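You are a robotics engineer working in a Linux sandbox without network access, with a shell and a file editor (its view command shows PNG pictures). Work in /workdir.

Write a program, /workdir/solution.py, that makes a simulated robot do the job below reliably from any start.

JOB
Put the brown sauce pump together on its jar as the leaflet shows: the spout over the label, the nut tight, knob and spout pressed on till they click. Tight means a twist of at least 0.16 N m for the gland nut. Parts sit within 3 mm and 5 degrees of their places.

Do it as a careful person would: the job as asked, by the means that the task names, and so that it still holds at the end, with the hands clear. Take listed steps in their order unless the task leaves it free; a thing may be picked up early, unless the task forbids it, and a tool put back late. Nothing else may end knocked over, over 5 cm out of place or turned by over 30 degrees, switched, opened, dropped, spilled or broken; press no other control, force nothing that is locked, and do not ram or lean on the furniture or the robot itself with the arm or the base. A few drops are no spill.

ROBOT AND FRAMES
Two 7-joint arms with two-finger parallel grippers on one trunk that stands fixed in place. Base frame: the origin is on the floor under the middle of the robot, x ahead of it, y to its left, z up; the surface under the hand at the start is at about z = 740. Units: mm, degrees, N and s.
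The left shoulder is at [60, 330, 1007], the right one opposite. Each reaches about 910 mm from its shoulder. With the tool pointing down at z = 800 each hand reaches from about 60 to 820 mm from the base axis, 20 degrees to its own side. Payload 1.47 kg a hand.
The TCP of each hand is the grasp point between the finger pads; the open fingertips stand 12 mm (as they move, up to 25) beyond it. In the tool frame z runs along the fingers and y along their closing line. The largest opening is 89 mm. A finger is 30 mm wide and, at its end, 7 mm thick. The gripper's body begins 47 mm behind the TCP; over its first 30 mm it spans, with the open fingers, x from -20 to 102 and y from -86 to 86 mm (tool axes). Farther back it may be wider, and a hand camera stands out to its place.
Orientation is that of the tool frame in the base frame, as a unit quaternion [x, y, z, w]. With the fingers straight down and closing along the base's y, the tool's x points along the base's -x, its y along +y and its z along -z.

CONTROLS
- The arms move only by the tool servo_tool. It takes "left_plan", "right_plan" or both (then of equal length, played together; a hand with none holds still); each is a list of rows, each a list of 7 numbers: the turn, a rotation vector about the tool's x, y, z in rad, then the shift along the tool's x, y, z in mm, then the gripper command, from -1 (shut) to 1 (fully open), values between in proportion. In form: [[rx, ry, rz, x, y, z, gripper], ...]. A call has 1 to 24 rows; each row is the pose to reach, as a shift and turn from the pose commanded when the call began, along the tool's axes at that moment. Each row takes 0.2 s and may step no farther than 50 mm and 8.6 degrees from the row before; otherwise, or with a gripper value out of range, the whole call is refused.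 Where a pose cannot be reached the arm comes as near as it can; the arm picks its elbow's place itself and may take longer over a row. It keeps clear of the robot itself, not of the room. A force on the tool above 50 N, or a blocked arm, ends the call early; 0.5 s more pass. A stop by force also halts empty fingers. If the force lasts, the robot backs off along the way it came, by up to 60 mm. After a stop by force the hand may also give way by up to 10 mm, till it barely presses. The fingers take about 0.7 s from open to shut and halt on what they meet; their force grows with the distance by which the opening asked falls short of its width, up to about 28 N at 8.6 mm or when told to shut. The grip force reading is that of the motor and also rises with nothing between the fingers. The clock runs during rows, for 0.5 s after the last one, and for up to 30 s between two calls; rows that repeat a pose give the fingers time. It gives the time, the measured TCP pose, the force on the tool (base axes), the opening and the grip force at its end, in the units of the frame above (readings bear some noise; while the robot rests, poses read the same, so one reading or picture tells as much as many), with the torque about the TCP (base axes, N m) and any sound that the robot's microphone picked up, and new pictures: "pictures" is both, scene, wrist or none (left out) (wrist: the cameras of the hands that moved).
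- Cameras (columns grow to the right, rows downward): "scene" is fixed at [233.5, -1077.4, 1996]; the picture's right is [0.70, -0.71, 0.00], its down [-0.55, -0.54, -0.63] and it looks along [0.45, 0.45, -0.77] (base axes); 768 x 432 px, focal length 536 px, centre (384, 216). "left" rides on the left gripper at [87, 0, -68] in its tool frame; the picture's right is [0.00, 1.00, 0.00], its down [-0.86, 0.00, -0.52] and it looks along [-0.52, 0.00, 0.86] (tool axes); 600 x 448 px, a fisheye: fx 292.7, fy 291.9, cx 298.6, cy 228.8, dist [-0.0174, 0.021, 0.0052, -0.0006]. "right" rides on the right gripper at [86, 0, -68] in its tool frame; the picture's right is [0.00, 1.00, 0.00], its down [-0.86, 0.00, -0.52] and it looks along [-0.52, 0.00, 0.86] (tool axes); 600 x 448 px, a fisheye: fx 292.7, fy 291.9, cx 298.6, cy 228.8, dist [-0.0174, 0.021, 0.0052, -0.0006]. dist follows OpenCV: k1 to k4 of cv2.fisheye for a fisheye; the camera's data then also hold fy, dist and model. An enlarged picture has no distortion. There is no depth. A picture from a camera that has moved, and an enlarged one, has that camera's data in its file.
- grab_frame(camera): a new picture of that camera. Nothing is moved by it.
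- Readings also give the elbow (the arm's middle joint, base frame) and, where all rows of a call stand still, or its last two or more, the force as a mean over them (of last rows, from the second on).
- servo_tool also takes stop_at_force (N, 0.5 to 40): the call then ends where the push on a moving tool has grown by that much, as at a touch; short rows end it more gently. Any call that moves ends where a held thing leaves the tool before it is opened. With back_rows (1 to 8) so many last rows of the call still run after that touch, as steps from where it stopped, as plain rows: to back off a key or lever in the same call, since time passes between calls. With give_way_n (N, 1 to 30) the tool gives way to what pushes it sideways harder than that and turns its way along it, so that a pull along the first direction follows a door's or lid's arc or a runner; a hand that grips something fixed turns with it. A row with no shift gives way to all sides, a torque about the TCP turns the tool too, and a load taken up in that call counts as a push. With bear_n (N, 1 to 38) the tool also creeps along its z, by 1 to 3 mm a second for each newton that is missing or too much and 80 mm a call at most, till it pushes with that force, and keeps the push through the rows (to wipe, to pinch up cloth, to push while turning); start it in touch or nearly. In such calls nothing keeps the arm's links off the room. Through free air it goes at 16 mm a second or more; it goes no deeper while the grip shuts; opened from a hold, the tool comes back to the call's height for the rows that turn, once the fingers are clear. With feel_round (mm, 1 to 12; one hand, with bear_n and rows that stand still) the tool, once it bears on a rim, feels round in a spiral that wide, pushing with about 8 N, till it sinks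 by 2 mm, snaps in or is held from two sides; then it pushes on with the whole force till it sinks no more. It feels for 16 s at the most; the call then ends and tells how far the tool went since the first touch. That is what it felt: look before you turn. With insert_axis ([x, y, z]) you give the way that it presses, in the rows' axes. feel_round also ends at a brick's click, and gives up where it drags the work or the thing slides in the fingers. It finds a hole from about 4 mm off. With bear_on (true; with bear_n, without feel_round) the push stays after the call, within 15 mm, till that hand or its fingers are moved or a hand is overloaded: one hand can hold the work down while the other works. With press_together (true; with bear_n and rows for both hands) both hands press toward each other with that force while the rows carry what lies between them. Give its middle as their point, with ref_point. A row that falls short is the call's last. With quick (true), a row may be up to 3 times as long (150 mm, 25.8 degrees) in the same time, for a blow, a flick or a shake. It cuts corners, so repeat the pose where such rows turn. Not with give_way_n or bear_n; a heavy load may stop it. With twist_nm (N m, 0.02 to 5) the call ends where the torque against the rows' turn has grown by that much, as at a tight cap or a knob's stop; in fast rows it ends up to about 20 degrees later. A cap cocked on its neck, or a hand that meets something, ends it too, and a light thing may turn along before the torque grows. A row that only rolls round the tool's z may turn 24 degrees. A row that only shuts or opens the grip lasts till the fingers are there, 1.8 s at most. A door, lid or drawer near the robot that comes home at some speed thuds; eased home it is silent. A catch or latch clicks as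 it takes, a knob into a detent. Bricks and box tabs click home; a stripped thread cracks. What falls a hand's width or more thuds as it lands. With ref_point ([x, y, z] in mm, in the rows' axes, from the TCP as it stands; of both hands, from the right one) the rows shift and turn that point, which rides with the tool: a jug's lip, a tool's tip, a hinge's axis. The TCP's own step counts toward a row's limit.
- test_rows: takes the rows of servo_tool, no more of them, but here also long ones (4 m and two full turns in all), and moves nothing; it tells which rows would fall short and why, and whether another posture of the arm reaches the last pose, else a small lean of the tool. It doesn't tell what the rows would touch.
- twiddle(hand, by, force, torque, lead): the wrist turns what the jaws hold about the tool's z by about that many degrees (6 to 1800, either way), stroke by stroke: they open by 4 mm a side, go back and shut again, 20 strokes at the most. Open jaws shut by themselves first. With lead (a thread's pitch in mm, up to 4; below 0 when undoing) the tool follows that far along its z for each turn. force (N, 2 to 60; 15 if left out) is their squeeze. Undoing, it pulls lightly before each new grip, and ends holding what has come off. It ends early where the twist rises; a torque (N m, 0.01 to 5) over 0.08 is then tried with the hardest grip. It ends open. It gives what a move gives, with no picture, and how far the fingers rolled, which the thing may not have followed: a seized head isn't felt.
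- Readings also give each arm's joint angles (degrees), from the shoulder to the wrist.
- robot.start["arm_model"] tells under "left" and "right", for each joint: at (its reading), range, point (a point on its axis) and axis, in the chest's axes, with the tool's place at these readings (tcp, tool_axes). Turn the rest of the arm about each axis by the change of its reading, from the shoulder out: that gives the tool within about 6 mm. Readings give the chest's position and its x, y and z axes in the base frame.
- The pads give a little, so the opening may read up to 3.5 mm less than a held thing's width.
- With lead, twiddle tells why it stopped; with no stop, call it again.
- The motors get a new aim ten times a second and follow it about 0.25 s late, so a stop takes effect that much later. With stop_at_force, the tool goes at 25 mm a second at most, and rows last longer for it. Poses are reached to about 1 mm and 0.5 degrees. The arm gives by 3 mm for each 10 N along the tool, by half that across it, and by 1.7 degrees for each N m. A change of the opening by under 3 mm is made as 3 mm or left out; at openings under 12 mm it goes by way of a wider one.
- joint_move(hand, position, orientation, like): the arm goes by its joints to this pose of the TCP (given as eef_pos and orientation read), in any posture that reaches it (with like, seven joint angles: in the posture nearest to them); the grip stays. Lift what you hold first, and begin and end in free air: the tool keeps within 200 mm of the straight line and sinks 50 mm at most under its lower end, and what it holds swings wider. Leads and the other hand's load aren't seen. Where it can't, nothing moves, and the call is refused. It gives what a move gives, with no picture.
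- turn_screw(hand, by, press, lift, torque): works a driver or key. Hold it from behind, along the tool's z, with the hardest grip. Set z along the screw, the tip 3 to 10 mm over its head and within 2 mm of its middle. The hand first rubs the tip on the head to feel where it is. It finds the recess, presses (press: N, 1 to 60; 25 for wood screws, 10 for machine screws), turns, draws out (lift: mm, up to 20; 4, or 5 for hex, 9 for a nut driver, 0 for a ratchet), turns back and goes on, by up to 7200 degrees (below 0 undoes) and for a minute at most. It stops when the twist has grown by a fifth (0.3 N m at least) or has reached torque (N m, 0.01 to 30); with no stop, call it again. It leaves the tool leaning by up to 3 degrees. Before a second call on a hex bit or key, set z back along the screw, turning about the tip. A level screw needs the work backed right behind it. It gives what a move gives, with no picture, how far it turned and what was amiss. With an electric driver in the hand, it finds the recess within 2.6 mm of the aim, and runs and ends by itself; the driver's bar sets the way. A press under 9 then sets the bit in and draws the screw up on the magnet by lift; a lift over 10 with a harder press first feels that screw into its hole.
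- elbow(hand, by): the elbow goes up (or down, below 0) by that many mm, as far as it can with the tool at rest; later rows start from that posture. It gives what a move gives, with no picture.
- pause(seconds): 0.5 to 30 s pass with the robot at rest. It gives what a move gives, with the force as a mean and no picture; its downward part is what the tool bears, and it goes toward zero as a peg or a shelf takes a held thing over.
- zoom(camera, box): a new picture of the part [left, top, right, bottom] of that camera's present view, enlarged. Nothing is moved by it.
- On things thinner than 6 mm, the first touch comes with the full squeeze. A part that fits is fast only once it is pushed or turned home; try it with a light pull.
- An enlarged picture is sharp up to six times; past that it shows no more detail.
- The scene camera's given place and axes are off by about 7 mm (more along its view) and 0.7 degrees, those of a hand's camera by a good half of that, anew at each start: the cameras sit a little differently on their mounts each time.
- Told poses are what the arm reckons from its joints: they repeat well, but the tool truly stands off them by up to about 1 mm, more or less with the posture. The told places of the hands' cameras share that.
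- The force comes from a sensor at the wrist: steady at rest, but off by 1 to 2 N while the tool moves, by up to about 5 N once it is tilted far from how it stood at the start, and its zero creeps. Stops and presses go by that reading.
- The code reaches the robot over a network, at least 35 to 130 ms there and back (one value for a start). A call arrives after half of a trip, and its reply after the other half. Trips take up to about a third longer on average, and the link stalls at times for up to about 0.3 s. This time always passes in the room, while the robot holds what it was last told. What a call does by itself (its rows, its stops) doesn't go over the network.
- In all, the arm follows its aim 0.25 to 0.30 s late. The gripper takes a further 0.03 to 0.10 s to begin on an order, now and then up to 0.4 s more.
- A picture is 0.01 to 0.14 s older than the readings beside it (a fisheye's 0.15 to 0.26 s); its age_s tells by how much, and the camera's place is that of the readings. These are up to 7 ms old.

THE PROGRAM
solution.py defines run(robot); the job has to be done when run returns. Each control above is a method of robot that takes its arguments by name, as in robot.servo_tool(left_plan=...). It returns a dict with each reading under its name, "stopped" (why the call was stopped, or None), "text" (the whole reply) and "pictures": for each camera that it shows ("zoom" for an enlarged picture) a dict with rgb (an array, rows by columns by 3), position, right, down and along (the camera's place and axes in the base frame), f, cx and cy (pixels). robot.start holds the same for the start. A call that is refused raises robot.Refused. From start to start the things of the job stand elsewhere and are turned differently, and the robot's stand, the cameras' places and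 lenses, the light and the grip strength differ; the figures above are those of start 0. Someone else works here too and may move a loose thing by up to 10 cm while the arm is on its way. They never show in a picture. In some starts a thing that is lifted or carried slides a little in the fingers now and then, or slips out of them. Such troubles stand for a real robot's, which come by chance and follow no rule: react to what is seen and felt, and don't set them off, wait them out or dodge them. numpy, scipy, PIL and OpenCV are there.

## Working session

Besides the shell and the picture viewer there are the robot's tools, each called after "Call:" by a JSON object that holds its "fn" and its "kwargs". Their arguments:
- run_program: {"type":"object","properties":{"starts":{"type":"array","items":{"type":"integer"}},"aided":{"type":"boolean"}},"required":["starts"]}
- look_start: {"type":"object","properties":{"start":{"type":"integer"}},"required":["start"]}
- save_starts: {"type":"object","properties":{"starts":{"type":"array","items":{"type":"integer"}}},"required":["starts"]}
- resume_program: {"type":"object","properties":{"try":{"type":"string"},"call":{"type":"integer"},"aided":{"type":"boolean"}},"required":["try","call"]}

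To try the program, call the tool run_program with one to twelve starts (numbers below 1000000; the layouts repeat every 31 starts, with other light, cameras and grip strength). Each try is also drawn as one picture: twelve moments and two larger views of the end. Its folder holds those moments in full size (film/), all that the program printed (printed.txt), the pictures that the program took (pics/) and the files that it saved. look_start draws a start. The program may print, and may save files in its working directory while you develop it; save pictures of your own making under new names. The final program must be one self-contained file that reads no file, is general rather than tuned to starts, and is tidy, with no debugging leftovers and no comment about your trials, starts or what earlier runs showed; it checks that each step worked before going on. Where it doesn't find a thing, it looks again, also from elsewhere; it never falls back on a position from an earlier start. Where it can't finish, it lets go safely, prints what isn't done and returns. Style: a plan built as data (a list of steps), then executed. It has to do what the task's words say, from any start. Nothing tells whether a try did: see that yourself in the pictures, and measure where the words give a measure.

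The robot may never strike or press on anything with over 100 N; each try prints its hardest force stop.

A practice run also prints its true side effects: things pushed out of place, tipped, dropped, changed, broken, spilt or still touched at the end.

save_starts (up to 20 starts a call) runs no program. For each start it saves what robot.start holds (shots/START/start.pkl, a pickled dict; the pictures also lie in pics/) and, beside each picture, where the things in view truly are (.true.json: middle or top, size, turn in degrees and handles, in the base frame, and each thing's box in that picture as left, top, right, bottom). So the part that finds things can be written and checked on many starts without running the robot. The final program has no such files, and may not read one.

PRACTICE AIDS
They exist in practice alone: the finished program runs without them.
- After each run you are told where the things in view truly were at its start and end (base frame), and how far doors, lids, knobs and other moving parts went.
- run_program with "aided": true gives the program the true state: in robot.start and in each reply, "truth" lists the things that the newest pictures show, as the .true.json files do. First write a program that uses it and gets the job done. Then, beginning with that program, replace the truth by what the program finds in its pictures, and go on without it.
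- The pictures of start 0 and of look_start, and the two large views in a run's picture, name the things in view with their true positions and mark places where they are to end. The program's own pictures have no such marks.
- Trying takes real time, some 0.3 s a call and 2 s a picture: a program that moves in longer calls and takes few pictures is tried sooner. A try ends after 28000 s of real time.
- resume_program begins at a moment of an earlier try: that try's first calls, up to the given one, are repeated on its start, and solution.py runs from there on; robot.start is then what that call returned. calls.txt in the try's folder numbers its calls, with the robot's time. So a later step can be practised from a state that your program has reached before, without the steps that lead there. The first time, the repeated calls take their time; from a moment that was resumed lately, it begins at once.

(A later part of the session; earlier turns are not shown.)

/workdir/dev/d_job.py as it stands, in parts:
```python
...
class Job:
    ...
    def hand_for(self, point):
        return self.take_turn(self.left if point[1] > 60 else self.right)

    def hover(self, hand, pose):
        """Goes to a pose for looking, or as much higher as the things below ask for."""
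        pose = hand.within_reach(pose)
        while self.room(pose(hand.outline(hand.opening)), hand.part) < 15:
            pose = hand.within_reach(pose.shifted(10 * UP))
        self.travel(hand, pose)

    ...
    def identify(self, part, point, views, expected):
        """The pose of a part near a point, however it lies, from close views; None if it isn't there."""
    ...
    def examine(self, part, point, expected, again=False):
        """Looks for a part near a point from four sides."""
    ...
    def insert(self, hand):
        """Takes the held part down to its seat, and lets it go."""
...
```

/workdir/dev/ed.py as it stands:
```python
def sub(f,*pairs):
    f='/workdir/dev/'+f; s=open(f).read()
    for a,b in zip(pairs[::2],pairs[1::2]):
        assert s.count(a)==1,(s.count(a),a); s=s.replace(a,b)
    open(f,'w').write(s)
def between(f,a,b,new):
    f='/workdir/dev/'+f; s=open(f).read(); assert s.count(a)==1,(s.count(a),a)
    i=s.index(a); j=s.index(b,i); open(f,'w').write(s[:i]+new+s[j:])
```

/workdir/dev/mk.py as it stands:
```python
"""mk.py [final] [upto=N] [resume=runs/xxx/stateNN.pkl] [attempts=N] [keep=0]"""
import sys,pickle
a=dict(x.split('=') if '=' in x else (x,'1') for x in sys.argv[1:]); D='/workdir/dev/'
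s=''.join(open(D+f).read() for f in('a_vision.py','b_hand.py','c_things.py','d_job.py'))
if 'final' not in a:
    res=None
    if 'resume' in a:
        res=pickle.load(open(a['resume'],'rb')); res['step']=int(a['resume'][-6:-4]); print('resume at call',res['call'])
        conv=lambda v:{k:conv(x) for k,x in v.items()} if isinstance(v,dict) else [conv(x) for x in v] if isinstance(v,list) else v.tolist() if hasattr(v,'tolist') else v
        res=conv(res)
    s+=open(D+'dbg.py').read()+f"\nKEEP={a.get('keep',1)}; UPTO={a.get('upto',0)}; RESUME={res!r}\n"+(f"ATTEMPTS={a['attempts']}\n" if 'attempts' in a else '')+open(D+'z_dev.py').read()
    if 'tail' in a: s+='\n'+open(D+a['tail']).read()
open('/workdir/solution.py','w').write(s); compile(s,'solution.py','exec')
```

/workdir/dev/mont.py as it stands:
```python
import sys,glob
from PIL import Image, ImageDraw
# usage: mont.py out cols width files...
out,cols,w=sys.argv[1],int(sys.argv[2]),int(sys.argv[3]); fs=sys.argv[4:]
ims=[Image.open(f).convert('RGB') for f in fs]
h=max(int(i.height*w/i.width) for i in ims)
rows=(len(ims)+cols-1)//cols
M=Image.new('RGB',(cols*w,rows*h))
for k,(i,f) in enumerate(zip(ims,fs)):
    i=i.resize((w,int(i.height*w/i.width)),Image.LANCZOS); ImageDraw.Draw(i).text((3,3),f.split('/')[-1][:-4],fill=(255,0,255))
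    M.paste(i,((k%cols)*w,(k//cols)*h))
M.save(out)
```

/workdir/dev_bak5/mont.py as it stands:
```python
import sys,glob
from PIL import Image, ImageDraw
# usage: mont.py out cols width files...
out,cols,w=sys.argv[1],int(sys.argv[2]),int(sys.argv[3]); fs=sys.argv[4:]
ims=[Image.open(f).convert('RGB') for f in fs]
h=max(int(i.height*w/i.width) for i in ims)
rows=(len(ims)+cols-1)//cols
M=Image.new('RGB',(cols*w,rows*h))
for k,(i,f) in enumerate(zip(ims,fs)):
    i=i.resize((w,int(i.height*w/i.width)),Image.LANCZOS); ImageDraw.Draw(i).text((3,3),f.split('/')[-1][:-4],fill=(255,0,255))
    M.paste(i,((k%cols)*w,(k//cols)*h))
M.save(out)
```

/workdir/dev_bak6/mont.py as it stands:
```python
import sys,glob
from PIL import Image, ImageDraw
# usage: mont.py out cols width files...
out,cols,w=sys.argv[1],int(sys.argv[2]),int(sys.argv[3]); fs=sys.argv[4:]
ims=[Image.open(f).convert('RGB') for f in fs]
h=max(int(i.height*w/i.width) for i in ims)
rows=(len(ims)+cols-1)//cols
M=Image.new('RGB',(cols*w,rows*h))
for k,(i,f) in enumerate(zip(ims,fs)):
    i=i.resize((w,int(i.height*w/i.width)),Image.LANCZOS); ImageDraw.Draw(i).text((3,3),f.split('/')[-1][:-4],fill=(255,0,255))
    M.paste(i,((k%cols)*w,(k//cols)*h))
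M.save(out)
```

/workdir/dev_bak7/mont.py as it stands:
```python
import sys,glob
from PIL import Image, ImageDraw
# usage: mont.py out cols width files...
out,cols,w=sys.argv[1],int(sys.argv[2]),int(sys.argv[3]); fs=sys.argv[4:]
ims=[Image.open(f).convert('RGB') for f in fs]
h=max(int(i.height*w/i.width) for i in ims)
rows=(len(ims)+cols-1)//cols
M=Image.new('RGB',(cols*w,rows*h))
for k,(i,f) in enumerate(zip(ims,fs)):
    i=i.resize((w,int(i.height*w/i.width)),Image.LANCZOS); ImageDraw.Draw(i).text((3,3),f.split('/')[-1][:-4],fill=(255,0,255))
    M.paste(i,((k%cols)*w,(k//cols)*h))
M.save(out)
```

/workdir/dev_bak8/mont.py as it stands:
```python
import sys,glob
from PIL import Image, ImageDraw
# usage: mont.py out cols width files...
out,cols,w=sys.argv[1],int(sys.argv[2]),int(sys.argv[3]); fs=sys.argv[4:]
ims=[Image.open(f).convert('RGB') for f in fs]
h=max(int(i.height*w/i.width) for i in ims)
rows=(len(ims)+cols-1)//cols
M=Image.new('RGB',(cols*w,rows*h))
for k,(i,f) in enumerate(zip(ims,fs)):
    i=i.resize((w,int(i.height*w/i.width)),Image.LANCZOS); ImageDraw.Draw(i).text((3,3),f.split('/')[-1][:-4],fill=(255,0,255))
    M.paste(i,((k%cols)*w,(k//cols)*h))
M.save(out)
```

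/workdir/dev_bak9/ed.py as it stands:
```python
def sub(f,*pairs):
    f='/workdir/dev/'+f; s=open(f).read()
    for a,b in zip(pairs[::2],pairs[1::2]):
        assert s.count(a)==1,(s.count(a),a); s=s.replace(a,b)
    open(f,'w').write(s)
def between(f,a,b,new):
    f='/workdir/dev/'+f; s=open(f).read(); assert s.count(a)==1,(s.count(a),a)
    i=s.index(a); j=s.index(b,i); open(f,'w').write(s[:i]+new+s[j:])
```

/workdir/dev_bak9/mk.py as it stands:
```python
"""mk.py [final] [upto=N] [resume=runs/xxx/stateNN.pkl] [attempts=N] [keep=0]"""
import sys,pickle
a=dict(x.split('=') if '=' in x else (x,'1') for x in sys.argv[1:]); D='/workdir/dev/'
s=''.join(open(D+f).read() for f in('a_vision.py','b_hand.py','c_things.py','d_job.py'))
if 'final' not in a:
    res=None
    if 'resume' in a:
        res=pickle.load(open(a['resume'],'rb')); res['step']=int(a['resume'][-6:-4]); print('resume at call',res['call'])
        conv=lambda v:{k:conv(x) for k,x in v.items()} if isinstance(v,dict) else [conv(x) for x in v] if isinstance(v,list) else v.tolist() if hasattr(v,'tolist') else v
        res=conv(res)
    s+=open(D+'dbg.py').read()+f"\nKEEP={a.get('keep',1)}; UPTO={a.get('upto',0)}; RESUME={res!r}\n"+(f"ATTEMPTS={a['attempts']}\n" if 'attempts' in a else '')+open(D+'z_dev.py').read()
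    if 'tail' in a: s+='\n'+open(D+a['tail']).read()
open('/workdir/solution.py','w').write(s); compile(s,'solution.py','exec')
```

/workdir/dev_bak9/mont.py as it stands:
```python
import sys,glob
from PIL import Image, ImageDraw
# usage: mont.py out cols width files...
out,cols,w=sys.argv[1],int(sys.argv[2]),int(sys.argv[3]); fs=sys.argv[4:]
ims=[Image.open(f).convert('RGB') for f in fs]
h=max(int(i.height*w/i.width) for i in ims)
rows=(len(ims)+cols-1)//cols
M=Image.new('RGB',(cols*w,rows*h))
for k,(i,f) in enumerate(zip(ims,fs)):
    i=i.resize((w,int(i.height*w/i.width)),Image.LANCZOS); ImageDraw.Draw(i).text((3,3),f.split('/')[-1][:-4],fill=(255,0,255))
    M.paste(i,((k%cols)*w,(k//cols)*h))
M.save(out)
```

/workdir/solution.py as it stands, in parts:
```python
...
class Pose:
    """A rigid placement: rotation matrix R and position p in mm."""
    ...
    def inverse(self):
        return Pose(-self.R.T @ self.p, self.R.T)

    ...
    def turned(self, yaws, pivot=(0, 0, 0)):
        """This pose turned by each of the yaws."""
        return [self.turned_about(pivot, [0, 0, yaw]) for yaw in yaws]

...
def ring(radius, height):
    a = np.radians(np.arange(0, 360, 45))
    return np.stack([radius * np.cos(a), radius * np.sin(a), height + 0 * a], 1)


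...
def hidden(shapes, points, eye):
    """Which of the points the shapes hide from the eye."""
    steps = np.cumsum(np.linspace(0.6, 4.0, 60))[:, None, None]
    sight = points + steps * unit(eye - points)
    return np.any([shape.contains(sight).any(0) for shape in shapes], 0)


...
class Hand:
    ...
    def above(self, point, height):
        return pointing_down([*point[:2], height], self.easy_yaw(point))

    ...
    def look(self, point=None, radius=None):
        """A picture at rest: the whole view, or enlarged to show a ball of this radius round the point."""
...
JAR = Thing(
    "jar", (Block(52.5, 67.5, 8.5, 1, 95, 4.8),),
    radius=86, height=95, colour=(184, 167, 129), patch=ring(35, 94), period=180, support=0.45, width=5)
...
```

```bash
cd /workdir; for s in 157 139 140 160; do grep "DROP\|WORLD knob\|WORLD spout" runs/063_start$s/log.txt | cut -c1-150; echo; done; python3 dev/sm.py 063 157 | tail -22 | cut -c1-170; python3 dev/sm.py 063 160 | tail -12 | cut -c1-170
```

```text
[7 #7] DROPS {'x': 0, 'spout': 271.35993782740576}
[820 #515]   WORLD knob [534.0, -259.0] z[760.0, 788.0] yaw -87.0 tilt 0 -> [419.0, 35.0] z[911.0, 939.0] yaw -87.0 tilt 0
[846 #527] !! DROPPED spout [506.3 -37.9 875.5]
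[847 #529]   WORLD spout [685.0, -127.0] z[739.0, 829.0] yaw -87.0 tilt 9 -> [349.0, -15.0] z[735.0, 762.0] yaw -84.0 tilt 96

[7 #7] DROPS {'x': 0, 'lid': 307.01696262861174, 'ball': 75.13565112660525, 'plunger': 150.5306242843195, 'rod guide': 377.9144516666142, 'knob': 159.
[195 #116] !! DROPPED lid [479.1 191.7 862.2]
[413 #253] !! DROPPED ball [555.2 200.4 825.9]
[672 #471] !! DROPPED plunger [ 690.7 -201.4  826.2]
[793 #544] !! DROPPED rod guide [416.9  35.  968.1]
[794 #546]   WORLD knob [592.0, -286.0] z[760.0, 788.0] yaw -91.0 tilt 0 -> [594.0, -290.0] z[760.0, 788.0] yaw -100.0 tilt 0
[1539 #1070] !! DROPPED knob [ 528.1 -172.   858.6]
[1540 #1072]   WORLD knob [594.0, -290.0] z[760.0, 788.0] yaw -100.0 tilt 0 -> [178.0, -107.0] z[33.0, 90.0] yaw -133.0 tilt 62

[8 #7] DROPS {'x': 0, 'seal': 44.880757844225855, 'knob': 333.35199230669684, 'spout': 396.2079266415927}
[241 #148] !! DROPPED seal [468.5 -18.2 809.9]
[806 #478] !! DROPPED knob [402.8  93.4 969.8]
[807 #480]   WORLD knob [485.0, -168.0] z[760.0, 788.0] yaw -88.0 tilt 0 -> [-237.0, -1225.0] z[-2.0, 41.0] yaw -117.0 tilt 99
[1033 #600]   WORLD knob [-237.0, -1225.0] z[-2.0, 41.0] yaw -117.0 tilt 99 -> [-210.0, -1011.0] z[-8.0, 46.0] yaw -161.0 tilt 99

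[7 #7] DROPS {'x': 0, 'lid': 277.89282283701743, 'gland nut': 248.83215455715532, 'spout': 313.991506268213}
[182 #120] !! DROPPED lid [520.  155.4 880.6]
[781 #541] !! DROPPED gland nut [522.4 -89.9 901.8]
[1013 #647]   WORLD knob [584.0, -352.0] z[760.0, 788.0] yaw -84.0 tilt 0 -> [623.0, -267.0] z[760.0, 788.0] yaw -86.0 tilt 0
[1145 #726]   WORLD knob [623.0, -267.0] z[760.0, 788.0] yaw -86.0 tilt 0 -> [416.0, 36.0] z[911.0, 939.0] yaw -66.0 tilt 0
[1176 #744] !! DROPPED spout [494.6 -59.3 866.8]
[1177 #746]   WORLD spout [728.0, -212.0] z[739.0, 829.0] yaw -84.0 tilt 9 -> [158.0, -87.0] z[654.0, 760.0] yaw -85.0 tilt 67

[233 #145]    examine v16 lid at [670. 332. 774.] -> none [659.8 343.7 762.2] tilt 111 sup 0.34 n 969 TRUE [622.0, 403.0, 774.0] tilt 0 8s
[267 #160]    examine v18 lid at [621. 402. 774.] -> OK [622.1 402.9 774. ] tilt 0 sup 0.74 n 1946 TRUE [622.0, 403.0, 774.0] tilt 0 3s
[445 #283] drop the ball in the barrel | held v32 0.67 tilt 2
[464 #303]    lies_in_barrel ball True [3, 74, 39, 34]
[512 #337]    lies_in_barrel spring True [6, 2, 87, 31]
[512 #338] put the spring in the barrel | WORLD ball [417.0, 34.0] z[762.0, 778.0] yaw 67.0 tilt 170 -> [417.0, 35.0] z[759.0, 780.0] yaw 71.0 tilt 152
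[846 #527] !! DROPPED spout [506.3 -37.9 875.5]
[906 #558]    examine v70 spout at [309. -23. 748.] -> none [332.3 -9.8 748.6] tilt 95 sup 0.19 n 440 TRUE [349.0, -15.0, 748.0] tilt 96 28s
[950 #570]    examine v71 spout at [371. -12. 748.] -> none [350.2 -14.6 748.4] tilt 96 sup 0.78 n 188 TRUE [349.0, -15.0, 748.0] tilt 96 31s
[1010 #585]    examine v73 spout at [348. -17. 748.] -> none [350.2 -13.9 748.3] tilt 93 sup 0.88 n 201 TRUE [349.0, -15.0, 748.0] tilt 96 23s
[1086 #605]    examine v76 spout at [286. -1. 748.] -> none [300.1 -6.7 749.4] tilt 88 sup 0.18 n 772 TRUE [349.0, -15.0, 748.0] tilt 96 12s
[1113 #617]    examine v77 spout at [272. 54. 848.] -> none [291.6 34.8 748.1] tilt 97 sup 0.16 n 853 TRUE [349.0, -15.0, 748.0] tilt 96 14s
[1222 #648]    examine v83 spout at [278. -45. 848.] -> none [295.2 -23.7 751.2] tilt 89 sup 0.18 n 914 TRUE [349.0, -15.0, 748.0] tilt 96 13s
[1250 #660]    examine v84 spout at [358. -4. 848.] -> none [352.2 -17.4 748.7] tilt 107 sup 0.78 n 223 TRUE [349.0, -15.0, 748.0] tilt 96 40s
[1295 #672]    examine v85 spout at [468. 35. 748.] -> none [451.5 17.5 851.9] tilt 83 sup 0.29 n 284 TRUE [349.0, -15.0, 748.0] tilt 96 41s
[1343 #685]    examine v86 spout at [515. 370. 768.] -> none [517.1 373.9 758.6] tilt 91 sup 0.17 n 980 TRUE [349.0, -15.0, 748.0] tilt 96 25s
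[1384 #697]    examine v87 spout at [345. 125. 848.] -> none [363.2 128. 840.5] tilt 94 sup 0.15 n 951 TRUE [349.0, -15.0, 748.0] tilt 96 25s
[1429 #710]    examine v88 spout at [535. -22. 748.] -> none [525.5 -42.3 740.1] tilt 90 sup 0.16 n 1055 TRUE [349.0, -15.0, 748.0] tilt 96 8s
[1457 #723]    examine v89 spout at [432. 67. 748.] -> none [428. 61.5 748.1] tilt 90 sup 0.92 n 25 TRUE [349.0, -15.0, 748.0] tilt 96 35s
[1457 #723] !! SETBACK the spout is not to be seen
[1495 #727] END
   touches 
[1422 #828]    examine v103 spout at [ 252. -194. 748.] -> none [ 252. -179.8 741.2] tilt 90 sup 0.14 n 961 TRUE [158.0, -87.0, 707.0] tilt 67 13s
[1480 #847]    examine v106 spout at [246. 236. 748.] -> none [252.1 221.9 742.1] tilt 90 sup 0.14 n 959 TRUE [158.0, -87.0, 707.0] tilt 67 15s
[1530 #863]    examine v108 spout at [468. 48. 748.] -> none [457. 42.5 747.6] tilt 100 sup 0.31 n 185 TRUE [158.0, -87.0, 707.0] tilt 67 43s
[1579 #876]    examine v109 spout at [582. 237. 768.] -> none [591.9 226.3 755.7] tilt 89 sup 0.17 n 990 TRUE [158.0, -87.0, 707.0] tilt 67 28s
[1627 #889]    examine v110 spout at [ 244. -147. 748.] -> none [ 251.2 -124.4 739. ] tilt 91 sup 0.16 n 944 TRUE [158.0, -87.0, 707.0] tilt 67 16s
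[1661 #901]    examine v111 spout at [238. -30. 748.] -> none [243. -49.5 736.8] tilt 92 sup 0.16 n 993 TRUE [158.0, -87.0, 707.0] tilt 67 14s
[1695 #914]    examine v112 spout at [545. 166. 768.] -> none [555.4 156.6 763.8] tilt 94 sup 0.19 n 942 TRUE [158.0, -87.0, 707.0] tilt 67 30s
[1743 #926]    examine v113 spout at [304. 82. 748.] -> none [285. 89.9 854.8] tilt 81 sup 0.23 n 696 TRUE [158.0, -87.0, 707.0] tilt 67 30s
[1794 #939]    examine v114 spout at [ 306. -139. 748.] -> none [ 317.8 -159.7 741.1] tilt 97 sup 0.12 n 984 TRUE [159.0, -87.0, 707.0] tilt 67 15s
[1794 #939] !! SETBACK the spout is not to be seen
[1819 #944] END
   touches spring:8 guide:3
```

```bash
cd /workdir; grep -h "DROPPED" runs/0[5-6]*/log.txt | awk '{print $5}' | sort | uniq -c; echo; for f in runs/0[2-6]*/log.txt; do if ! grep -q DROPS $f; then grep -A3 "has slipped out" $f | grep -m3 "WORLD\|slipped" | sed "s|^|$(echo $f | cut -d/ -f2) |" | cut -c1-170; fi; done | tail -70
```

```text
      5 ball
      5 barrel
      2 gland
      6 knob
     10 lid
      7 plunger
      5 rod
     13 seal
     19 spout
      3 spring

042_start43 [248 #153] !! SETBACK the seal has slipped out of the fingers
042_start43 [248 #154]   WORLD seal [517.0, -41.0] z[760.0, 771.0] yaw -92.0 tilt 0 -> [487.0, -21.0] z[760.0, 771.0] yaw -49.0 tilt 0
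042_start43 [1008 #640] !! SETBACK the spout has slipped out of the fingers
042_start64 [225 #146] !! SETBACK the seal has slipped out of the fingers
042_start64 [225 #147]   WORLD seal [521.0, -121.0] z[760.0, 771.0] yaw -87.0 tilt 0 -> [527.0, -92.0] z[760.0, 771.0] yaw 56.0 tilt 180
042_start64 [306 #192] !! SETBACK the seal has slipped out of the fingers
042_start72 [760 #472] !! SETBACK the knob has slipped out of the fingers
042_start72 [760 #473]   WORLD knob [571.0, -200.0] z[760.0, 788.0] yaw -103.0 tilt 0 -> [571.0, -204.0] z[760.0, 788.0] yaw -102.0 tilt 0
042_start77 [260 #161] !! SETBACK the seal has slipped out of the fingers
042_start77 [260 #162]   WORLD seal [591.0, -148.0] z[760.0, 771.0] yaw -91.0 tilt 0 -> [414.0, 35.0] z[841.0, 876.0] yaw -84.0 tilt 31
043_start77 [297 #187] !! SETBACK the barrel has slipped out of the fingers
043_start77 [297 #188]   WORLD barrel [540.0, 416.0] z[740.0, 855.0] yaw 77.0 tilt 0 -> [466.0, 183.0] z[740.0, 855.0] yaw 74.0 tilt 1
043_start80 [1361 #931] !! SETBACK the spout has slipped out of the fingers
043_start80 [1361 #932]   WORLD spout [304.0, 63.0] z[851.0, 933.0] yaw -90.0 tilt 4 -> [291.0, 194.0] z[733.0, 799.0] yaw 128.0 tilt 131
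043_start95 [746 #506] !! SETBACK the spout has slipped out of the fingers
043_start95 [746 #507]   WORLD spout [685.0, -127.0] z[739.0, 829.0] yaw -87.0 tilt 9 -> [707.0, -106.0] z[755.0, 782.0] yaw 128.0 tilt 96
043_start95 [865 #553] !! SETBACK the spout has slipped out of the fingers
043_start96 [500 #388] !! SETBACK the barrel has slipped out of the fingers
046_start103 [422 #297] !! SETBACK the spring has slipped out of the fingers
046_start103 [422 #298]   WORLD spring [667.0, -208.0] z[760.0, 820.0] yaw -103.0 tilt 0 -> [635.0, -178.0] z[760.0, 820.0] yaw -91.0 tilt 0
046_start105 [261 #161] !! SETBACK the seal has slipped out of the fingers
046_start105 [261 #162]   WORLD seal [517.0, -41.0] z[760.0, 771.0] yaw -92.0 tilt 0 -> [397.0, 38.0] z[847.0, 858.0] yaw 61.0 tilt 0
046_start106 [699 #471] !! SETBACK the spout has slipped out of the fingers
046_start106 [699 #472]   WORLD spout [648.0, -125.0] z[739.0, 829.0] yaw -82.0 tilt 9 -> [655.0, -119.0] z[755.0, 782.0] yaw 47.0 tilt 96
046_start106 [1863 #1071] !! SETBACK the spout has slipped out of the fingers
046_start80 [524 #373] !! SETBACK the gland nut has slipped out of the fingers
047_start0 [249 #160] !! SETBACK the seal has slipped out of the fingers
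047_start0 [249 #161]   WORLD seal [467.0, -86.0] z[760.0, 771.0] yaw -76.0 tilt 0 -> [418.0, 46.0] z[847.0, 858.0] yaw -76.0 tilt 0
047_start1 [252 #159] !! SETBACK the seal has slipped out of the fingers
047_start1 [252 #160]   WORLD seal [487.0, -17.0] z[760.0, 771.0] yaw -81.0 tilt 0 -> [396.0, 103.0] z[836.0, 889.0] yaw -40.0 tilt 87
047_start2 [241 #155] !! SETBACK the seal has slipped out of the fingers
047_start2 [241 #156]   WORLD seal [521.0, -121.0] z[760.0, 771.0] yaw -87.0 tilt 0 -> [420.0, 40.0] z[834.0, 887.0] yaw -58.0 tilt 67
047_start3 [221 #141] !! SETBACK the seal has slipped out of the fingers
047_start3 [221 #142]   WORLD seal [516.0, -92.0] z[760.0, 771.0] yaw -93.0 tilt 0 -> [416.0, 37.0] z[847.0, 858.0] yaw -96.0 tilt 0
047_start4 [278 #207] !! SETBACK the seal has slipped out of the fingers
047_start4 [278 #208]   WORLD seal [520.0, -154.0] z[760.0, 771.0] yaw -88.0 tilt 0 -> [414.0, 33.0] z[835.0, 886.0] yaw -47.0 tilt 79
047_start5 [233 #156] !! SETBACK the seal has slipped out of the fingers
047_start5 [233 #157]   WORLD seal [564.0, -215.0] z[760.0, 771.0] yaw -84.0 tilt 0 -> [416.0, 33.0] z[838.0, 880.0] yaw -76.0 tilt 40
047_start6 [247 #163] !! SETBACK the seal has slipped out of the fingers
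047_start6 [247 #164]   WORLD seal [486.0, -43.0] z[760.0, 771.0] yaw -90.0 tilt 0 -> [405.0, 82.0] z[840.0, 885.0] yaw -20.0 tilt 91
047_start7 [269 #175] !! SETBACK the seal has slipped out of the fingers
047_start7 [269 #176]   WORLD seal [528.0, -26.0] z[760.0, 771.0] yaw -91.0 tilt 0 -> [396.0, 42.0] z[836.0, 882.0] yaw -43.0 tilt 49
054_start10 [249 #158] !! SETBACK the seal has slipped out of the fingers
054_start10 [249 #159]   WORLD seal [597.0, -64.0] z[760.0, 771.0] yaw -103.0 tilt 0 -> [419.0, 39.0] z[840.0, 878.0] yaw -99.0 tilt 42
054_start11 [217 #136] !! SETBACK the seal has slipped out of the fingers
054_start11 [217 #137]   WORLD seal [475.0, -132.0] z[760.0, 771.0] yaw -84.0 tilt 0 -> [417.0, 37.0] z[843.0, 876.0] yaw -79.0 tilt 39
054_start12 [253 #162] !! SETBACK the seal has slipped out of the fingers
054_start12 [253 #163]   WORLD seal [517.0, -41.0] z[760.0, 771.0] yaw -92.0 tilt 0 -> [406.0, 43.0] z[843.0, 874.0] yaw -12.0 tilt 25
054_start2 [252 #166] !! SETBACK the seal has slipped out of the fingers
054_start2 [252 #167]   WORLD seal [521.0, -121.0] z[760.0, 771.0] yaw -87.0 tilt 0 -> [418.0, 40.0] z[836.0, 883.0] yaw -68.0 tilt 50
054_start4 [277 #185] !! SETBACK the seal has slipped out of the fingers
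054_start4 [277 #186]   WORLD seal [520.0, -154.0] z[760.0, 771.0] yaw -88.0 tilt 0 -> [420.0, 39.0] z[841.0, 877.0] yaw -85.0 tilt 31
054_start6 [249 #167] !! SETBACK the seal has slipped out of the fingers
054_start6 [249 #168]   WORLD seal [486.0, -43.0] z[760.0, 771.0] yaw -90.0 tilt 0 -> [407.0, 82.0] z[839.0, 878.0] yaw -95.0 tilt 39
054_start6 [579 #330] !! SETBACK the seal has slipped out of the fingers
054_start8 [213 #141] !! SETBACK the seal has slipped out of the fingers
054_start8 [213 #142]   WORLD seal [458.0, -134.0] z[760.0, 771.0] yaw -78.0 tilt 0 -> [417.0, 35.0] z[847.0, 858.0] yaw -79.0 tilt 0
054_start9 [240 #149] !! SETBACK the seal has slipped out of the fingers
054_start9 [240 #150]   WORLD seal [567.0, -189.0] z[760.0, 771.0] yaw -91.0 tilt 0 -> [418.0, 35.0] z[847.0, 858.0] yaw -87.0 tilt 0
055_start6 [812 #100] !! SETBACK the seal has slipped out of the fingers
058_start100 [296 #186] !! SETBACK the barrel has slipped out of the fingers
058_start100 [296 #187]   WORLD barrel [534.0, 564.0] z[740.0, 855.0] yaw 41.0 tilt 0 -> [475.0, 338.0] z[740.0, 855.0] yaw 14.0 tilt 0
058_start100 [725 #472] !! SETBACK the gland nut has slipped out of the fingers
058_start108 [466 #311] !! SETBACK the rod guide has slipped out of the fingers
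058_start108 [466 #312]   WORLD guide [589.0, -218.0] z[760.0, 776.0] yaw -91.0 tilt 0 -> [499.0, -195.0] z[733.0, 769.0] yaw -54.0 tilt 59
058_start108 [748 #438] !! SETBACK the rod guide has slipped out of the fingers
058_start109 [548 #393] !! SETBACK the plunger has slipped out of the fingers
058_start109 [548 #394]   WORLD plunger [670.0, -148.0] z[746.0, 845.0] yaw -88.0 tilt 0 -> [647.0, -125.0] z[760.0, 859.0] yaw -91.0 tilt 0
058_start109 [1127 #749] !! SETBACK the spout has slipped out of the fingers
058_start128 [242 #171] !! SETBACK the barrel has slipped out of the fingers
```

```bash
cd /workdir; cat > /tmp/ed2.py <<'E'
import sys; sys.path.insert(0,'/workdir/dev')
from ed import *
between('d_job.py','    def examine(self','        pose = self.identify(part, point, views, expected)','''    def examine(self, part, point, expected, again=False):
        """Looks for a part near a point from four sides, chosen so that the jar hides the least."""
        hand, jar, views = self.hand_for(point), self.poses[JAR].inverse(), []
        hand.opening = hand.FULL_OPENING
        tool = hand.above(point, point[2] + 95 + 0.6 * part.height)
        rounds = [[place * Pose([-20, 0, 0]) for place in tool.turned(hand.side * (np.array([0, 20, 80, 100]) + first))]
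                  for first in (0, 60, 120, 180)]
        around = jar(point + ring(0.7 * part.size, 0))
        for place in min(rounds, key=lambda places: sum(hidden(JAR.shapes, around, jar(place(hand.mount.p))).sum()
                                                        for place in places) // 4):
            self.hover(hand, place)
            views.append(hand.look(point, part.size + 25))
''')
E
python3 /tmp/ed2.py; python3 dev/mk.py attempts=4 keep=0 resume=runs/063_start157/state13.pkl; printf "\nSEARCHES=1\n" >> solution.py; sed -n 525,532p runs/063_start157/calls.txt | cut -c1-150; awk 'length>120' dev/d_job.py
```

```text
resume at call 515
525 841.6 s servo_tool
526 844.8 s servo_tool
527 845.6 s servo_tool
528 846.7 s servo_tool
529 846.8 s grab_frame
530 848.9 s pause
531 850.9 s pause
532 856.2 s servo_tool
```

Call:
{"fn": "resume_program", "kwargs": {"try": "063_start157", "call": 531, "aided": true}}

```text
start 157: the program ran to its end; ended at 2051 s after 383 calls; force stops 0; side effects: pump spout on the floor; picture: runs/064_start157/film.png
truly, at the start (base frame, mm): brown sauce jar middle [648.0, 131.0, 787.0], turned 171.0 degrees; sauce pump lid middle [674.0, 333.0, 774.0], turned -91.0 degrees; barrel seal middle [521.0, -121.0, 765.0], turned -87.0 degrees; pump barrel middle [502.0, 480.0, 797.0], turned 62.0 degrees; valve ball middle [538.0, 306.0, 774.0], turned -91.0 degrees; pump spring middle [628.0, -241.0, 790.0], turned -87.0 degrees; pump plunger middle [718.0, -236.0, 795.0], turned -87.0 degrees; rod guide middle [525.0, -191.0, 768.0], turned -87.0 degrees; gland nut middle [597.0, -137.0, 780.0], turned -87.0 degrees; plunger knob middle [534.0, -259.0, 774.0], turned -87.0 degrees; pump spout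 middle [685.0, -127.0, 784.0], turned -87.0 degrees; blue peg board middle [625.0, -186.0, 761.0], turned -87.0 degrees
truly, at the end (base frame, mm): brown sauce jar middle [395.0, 35.0, 787.0], turned -90.0 degrees; sauce pump lid middle [396.0, 35.0, 841.0], turned -90.0 degrees; gland nut middle [418.0, 35.0, 867.0], turned -88.0 degrees; blue drying board middle [629.0, 354.0, 754.0], turned -91.0 degrees; blue peg board middle [625.0, -186.0, 761.0], turned -87.0 degrees
press the spout in: the hand met something above the spout
press the spout in: the spout has not clicked
press the spout in: the spout is not to be seen
Not done: press the spout in; take the hands away
```

```bash
cd /workdir; grep -v "sweep" runs/064_start157/log.txt | cut -c1-200 | head -70
```

```text
[851 #0] == press the spout in
[855 #3]    v1 recognise spout sup 0.07 n 207 p [ 720.3 -126.2  751.5] yaw -94.9 d [0.  0.7 0. ] [ 0.3 -2.2  0. ] TRUE [349.0, -15.0] z[735.0, 762.0] yaw -84.0 tilt 96
[865 #7]    v2 see_board drying sup 1.00 n 324 p [629.3 353.7 740. ] yaw -91.3 d [ 0. -0.  0.] [0.  0.  0.1] TRUE [629.0, 354.0] z[740.0, 768.0] yaw -91.0 tilt 0
[873 #11]    v3 see_board peg sup 1.00 n 323 p [ 624.9 -185.9  740. ] yaw -86.7 d [0.9 0.1 0. ] [0.  0.  0.1] TRUE [625.0, -186.0] z[740.0, 782.0] yaw -87.0 tilt 0
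[878 #13]      . joint_move {'hand': 'right', 'position': [380.0, -400.0, 1050.0]} p [380.2, -400.0, 1050.2] F [0.2, 0.2, -0.5] Tz -0.02 w 88.7 |  []
[882 #16]    v4 recognise lid sup 0.85 n 248 p [395.4  35.4 827.6] yaw -90.2 d [-0.5 -0.2  0. ] [0.  0.  0.2] TRUE [396.0, 35.0] z[827.0, 855.0] yaw -91.0 tilt 0
[882 #16]    v4 recognise lid sup 0.46 n 259 p [395.1  32.  827.8] yaw -95.1 d [0.6 1.  0.2] [0.  0.  1.2] TRUE [396.0, 35.0] z[827.0, 855.0] yaw -91.0 tilt 0
[891 #20]    v5 recognise spout sup 0.06 n 208 p [ 720.2 -125.4  751.5] yaw -78.7 d [ 0.6 -0.3  0. ] [-0.3 -1.4 -0.1] TRUE [349.0, -15.0] z[735.0, 762.0] yaw -84.0 tilt 96
[891 #20]    v5 recognise spout sup 0.09 n 208 p [ 720.2 -125.6  751.5] yaw -95.9 d [ 0.6 -1.9  0. ] [-0.6 -1.3 -1.3] TRUE [349.0, -15.0] z[735.0, 762.0] yaw -84.0 tilt 96
[899 #24]    leads spout eye [ 591. -108. 1116.] 0.12[834. -97. 748.] 0.03[493. -42. 748.] 0.02[673. -97. 748.] 0.02[ 567. -340.  748.] 0.02[ 741. -265.  748.]TRUE [349.0, -15.0, 748.0] tilt 96
[924 #36]    examine v7 spout at [834. -97. 748.] -> none [ 843.6 -105.   754.9] tilt 91 sup 0.17 n 981 TRUE [349.0, -15.0, 748.0] tilt 96 13s
[943 #39]    leads spout eye [ 519.  -77. 1115.] 0.09[471.  33. 748.] 0.04[519. -38. 748.] 0.03[771. -96. 768.] 0.02[755. -34. 748.] 0.02[676. -34. 748.]TRUE [349.0, -15.0, 748.0] tilt 96
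[958 #42]    leads spout eye [ 522. -292. 1115.] 0.03[ 531. -279.  748.] 0.03[ 673. -335.  748.] 0.03[ 632. -325.  748.] 0.02[ 695. -261.  768.] 0.02[730. -99. 768.]TRUE [349.0, -15.0, 748.0] tilt 96
[976 #46]    leads spout eye [ 518.  101. 1123.] 0.06[482.  55. 847.] 0.06[474.  40. 748.] 0.06[467.  38. 748.] 0.02[680. -38. 748.]TRUE [349.0, -15.0, 748.0] tilt 96
[994 #50]    leads spout eye [ 299.  -79. 1115.] 0.39[346. -17. 748.] 0.37[346. -16. 748.] 0.10[347. -14. 748.]TRUE [349.0, -15.0, 748.0] tilt 96
[1035 #65]    examine v12 spout at [346. -17. 748.] -> OK [348.5 -14.6 748.4] tilt 96 sup 0.79 n 793 TRUE [349.0, -15.0, 748.0] tilt 96 26s
[1035 #65]    side_grip right yaw -84 hold [11.   0.  27.4] lean 28 -> 28
[1035 #65]    obstructed False ease 3
[1067 #67]      . joint_move {'hand': 'right', 'position': [380.0, -400.0, 1050.0]} p [380.0, -399.7, 1049.1] F [-0.6, 0.2, -0.1] Tz 0.0 w 88.4 |  []
[1078 #70]      . touch [321.7, -47.1, 774.2] F [-0.6, -0.3, -0.1] 
[1078 #70] !! SETBACK the hand met something above the spout
[1083 #73] == press the spout in
[1091 #77]    v13 see_board drying sup 1.00 n 323 p [629.2 353.7 740. ] yaw -91.4 d [-0.2  0.   0. ] [ 0.  0. -0.] TRUE [629.0, 354.0] z[740.0, 768.0] yaw -91.0 tilt 0
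[1100 #81]    v14 see_board peg sup 1.00 n 321 p [ 624.3 -185.5  740. ] yaw -86.7 d [-0.6  0.3  0. ] [0. 0. 0.] TRUE [625.0, -186.0] z[740.0, 782.0] yaw -87.0 tilt 0
[1105 #84]    v15 recognise lid sup 0.84 n 249 p [395.7  35.4 828.1] yaw -90.1 d [0.2 0.1 0.5] [0. 0. 0.] TRUE [396.0, 35.0] z[827.0, 855.0] yaw -91.0 tilt 0
[1105 #84]    v15 recognise lid sup 0.41 n 264 p [395.3  30.8 827.4] yaw -96.8 d [-0.1  1.4 -0.2] [0.  0.  1.4] TRUE [396.0, 35.0] z[827.0, 855.0] yaw -91.0 tilt 0
[1137 #99]    examine v16 spout at [348. -14. 748.] -> OK [349.  -22.  748.4] tilt 96 sup 0.76 n 821 TRUE [350.0, -22.0, 748.0] tilt 96 42s
[1137 #99]    side_grip right yaw -264 hold [-7.  -0.  27.3] lean -21 -> 75
[1137 #99]    obstructed False ease 53
[1174 #101]      . joint_move {'hand': 'right', 'position': [380.0, -400.0, 1050.0]} p [379.8, -400.6, 1049.6] F [-0.6, 0.2, 0.0] Tz -0.01 w 88.7 |  []
[1195 #110]    open_to 0 -> w 10.1 sq 28.3 p [320.1 -49.5 770.2] F [-2.7  1.   0.8]
[1195 #110]    close_on right spout w 10.1 yaw -264 lean 21 reach 389 err [-0.8  0.  -0.3] F [-2.7  1.   0.8]
[1216 #116]    v17 see_held spout sup 0.35 n 112 p [-51.8  -0.1  39.5] yaw 0.2 d [-0.6  0.4  0.5] [-0.   0.5  0.3] TRUE [295.0, -52.0] z[908.0, 991.0] yaw -89.0 tilt 3
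[1216 #116]    v17 see_held spout sup 0.42 n 125 p [-52.3   1.9  43.2] yaw 0.0 d [-1.   2.5  4.1] [ 2.2  0.6 -3.2] TRUE [295.0, -52.0] z[908.0, 991.0] yaw -89.0 tilt 3
[1216 #116]    v17 see_held spout sup 0.59 n 127 p [-50.7   0.2  41.7] yaw 0.4 d [0.5 0.8 2.6] [ 1.9  0.2 -1.2] TRUE [295.0, -52.0] z[908.0, 991.0] yaw -89.0 tilt 3
[1216 #116]    v17 see_held spout sup 0.60 n 126 p [-50.6   0.2  41.7] yaw 0.4 d [-1.7  0.8 -1.8] [ 1.7 -4.7 -1.2] TRUE [295.0, -52.0] z[908.0, 991.0] yaw -89.0 tilt 3
[1232 #118]    v18 recognise lid sup 0.69 n 202 p [395.8  34.  828.6] yaw -90.0 d [0.1 0.1 0.5] [0.  0.  0.2] TRUE [396.0, 35.0] z[827.0, 855.0] yaw -90.0 tilt 0
[1232 #118]    v18 recognise lid sup 0.38 n 185 p [395.9  31.  829.1] yaw -92.8 d [-1.3  1.6  1. ] [0.  0.  3.3] TRUE [396.0, 35.0] z[827.0, 855.0] yaw -90.0 tilt 0
[1234 #120]    v19 see_built lid sup 0.79 n 101 p [396.1  34.  828.6] yaw -90.0 d [ 0.3 -0.   0. ] [0. 0. 0.] TRUE [396.0, 35.0] z[827.0, 855.0] yaw -90.0 tilt 0
[1243 #126]    enter probe [-0.  -0.2  0. ] mouth [356.1  34.  852.4] foot [356.5  33.7 845.2] F [-0.7  0.2 -0.3]
[1244 #127]      . touch [358.4, 7.3, 902.8] F [-0.7, 0.1, 0.0] 
[1254 #137]    press_home False F [-1.5  0.1 32.5] foot [355.6  36.7 840.1]
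[1254 #137]    let_go foot [355.6  36.7 840.1] F [-1.5  0.1 32.5]
[1256 #138]    open_to 28 -> w 27.5 sq 0.3 p [357.3   8.4 899.2] F [-0.8  0.4 -0.1]
[1258 #139]      . servo_tool {} p [360.7, -31.0, 895.7] F [-0.3, 0.2, -0.1] Tz -0.15 w 27.5 |  ['heard: thud, thud']
[1258 #139] !! SETBACK the spout has not clicked
[1258 #140]   WORLD spout [350.0, -22.0] z[735.0, 762.0] yaw -83.0 tilt 96 -> [263.0, -80.0] z[-5.0, 21.0] yaw -37.0 tilt 95
[1262 #142] == press the spout in
[1269 #144]      . joint_move {'hand': 'right', 'position': [380.0, -400.0, 1050.0]} p [380.5, -399.6, 1049.3] F [-0.8, 0.3, -0.1] Tz -0.02 w 27.5 |  []
[1273 #147]    v20 see_board drying sup 1.00 n 324 p [629.7 354.1 740. ] yaw -91.4 d [0.5 0.4 0. ] [ 0.  0. -0.] TRUE [629.0, 354.0] z[740.0, 768.0] yaw -91.0 tilt 0
[1281 #151]    v21 see_board peg sup 1.00 n 324 p [ 624.7 -186.1  740. ] yaw -86.7 d [ 0.4 -0.6  0. ] [ 0.   0.  -0.1] TRUE [625.0, -186.0] z[740.0, 782.0] yaw -87.0 tilt 0
[1286 #154]    v22 recognise lid sup 0.83 n 248 p [395.8  35.4 827.8] yaw -89.9 d [-0.3 -0.1 -0.8] [0.  0.  0.1] TRUE [396.0, 35.0] z[827.0, 855.0] yaw -90.0 tilt 0
[1286 #154]    v22 recognise lid sup 0.40 n 285 p [395.4  39.2 828.1] yaw -84.6 d [ 0.8 -0.8 -0.5] [ 0.   0.  -0.6] TRUE [396.0, 35.0] z[827.0, 855.0] yaw -90.0 tilt 0
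[1298 #166]    examine v23 spout at [325.  35. 878.] -> none [338.   32.1 764.7] tilt 91 sup 0.34 n 61 TRUE ? 62s
[1334 #169]    leads spout eye [ 231.   72. 1115.] 0.06[343.  48. 847.]TRUE ?
[1353 #173]    leads spout eye [ 301.   96. 1122.] 0.07[268.  76. 748.] 0.06[289. 101. 847.]TRUE ?
[1371 #177]    leads spout eye [ 312.  -65. 1116.] 0.05[274.  -1. 748.] 0.04[465. -35. 748.]TRUE ?
[1392 #181]    leads spout eye [ 523.   86. 1122.] 0.09[468.  28. 748.] 0.07[475.  41. 748.] 0.02[681. -38. 748.] 0.02[685. 206. 748.] 0.02[690. 206. 748.]TRUE ?
[1410 #185]    leads spout eye [ 532.  -82. 1115.] 0.08[473.  34. 748.] 0.06[474.  32. 748.] 0.04[776. -96. 768.] 0.02[ 735. -105.  748.] 0.02[677. -13. 748.]TRUE ?
[1427 #189]    leads spout eye [ 304.  321. 1123.] 0.03[483.  90. 748.] 0.02[526. 435. 748.] 0.01[525. 270. 748.]TRUE ?
[1443 #193]    leads spout eye [ 315. -286. 1115.] 0.03[493. -35. 748.] 0.02[ 522. -264.  748.] 0.02[ 526. -263.  748.]TRUE ?
[1460 #197]    leads spout eye [ 527.  324. 1123.] 0.06[515. 371. 768.] 0.03[508. 431. 748.] 0.02[590. 420. 748.] 0.02[733. 504. 748.]TRUE ?
[1476 #201]    leads spout eye [ 512. -286. 1115.] 0.03[ 509. -274.  748.] 0.03[ 701. -262.  748.] 0.03[ 567. -270.  748.] 0.02[ 702. -262.  748.] 0.02[ 725. -108.  768.]TRUE ?
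[1502 #213]    examine v33 spout at [468.  28. 748.] -> none [459.   28.3 748.4] tilt 96 sup 0.32 n 146 TRUE ? 41s
[1548 #225]    examine v34 spout at [475.  41. 748.] -> none [458.5  28.6 846.8] tilt 96 sup 0.25 n 281 TRUE ? 29s
[1584 #227]      . joint_move {'hand': 'right', 'position': [380.0, -400.0, 1050.0]} p [380.1, -400.1, 1049.1] F [0.0, -0.2, 0.1] Tz -0.01 w 88.4 |  []
[1599 #239]    examine v35 spout at [268.  76. 748.] -> none [254.2  75.7 744.3] tilt 83 sup 0.14 n 967 TRUE ? 13s
[1627 #251]    examine v36 spout at [289. 101. 847.] -> none [268.   93.3 740.2] tilt 97 sup 0.10 n 991 TRUE ? 13s
[1658 #264]    examine v37 spout at [343.  48. 847.] -> none [347.6  28.1 753.2] tilt 90 sup 0.62 n 24 TRUE ? 44s
[1706 #277]    examine v38 spout at [515. 371. 768.] -> none [516.4 374.1 756.1] tilt 92 sup 0.18 n 982 TRUE ? 29s
```

```bash
cd /workdir; ls runs/064_start157/pics | grep png | sed -n 20,50p | tr '\n' ' '; ls runs/064_start157/film; python3 dev/mont.py /tmp/m1.png 3 520 runs/064_start157/v017* runs/064_start157/v018* runs/064_start157/v019*; grep -n "" runs/064_start157/calls.txt | sed -n 655,672p
```

```text
652_zoom.png 659_scene.png 665_left.png 669_right.png 672_zoom.png 676_zoom.png 679_zoom.png 682_zoom.png 688_zoom.png 706_zoom.png 708_zoom.png 710_zoom.png 730_scene.png 737_left.png 741_right.png 744_zoom.png 747_zoom.png 750_zoom.png 753_zoom.png 756_zoom.png 760_right.png 764_left.png 768_right.png 772_left.png 777_right.png 781_left.png 785_right.png 789_left.png 793_right.png 797_zoom.png 800_zoom.png 00_0s.png
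01_55s.png
02_112s.png
03_178s.png
04_290s.png
05_452s.png
06_755s.png
07_942s.png
08_1136s.png
09_1406s.png
10_1811s.png
11_2051s.png
655:655 1238.1 s servo_tool
656:656 1238.9 s servo_tool
657:657 1239.7 s servo_tool
658:658 1240.5 s servo_tool
659:659 1242.7 s servo_tool
660:660 1244.0 s servo_tool
661:661 1245.1 s pause
662:662 1246.1 s servo_tool
663:663 1247.1 s servo_tool
664:664 1248.1 s servo_tool
665:665 1249.1 s servo_tool
666:666 1250.1 s servo_tool
667:667 1251.1 s servo_tool
668:668 1252.1 s servo_tool
669:669 1253.1 s servo_tool
670:670 1254.1 s servo_tool
671:671 1255.7 s servo_tool
672:672 1257.7 s servo_tool
```

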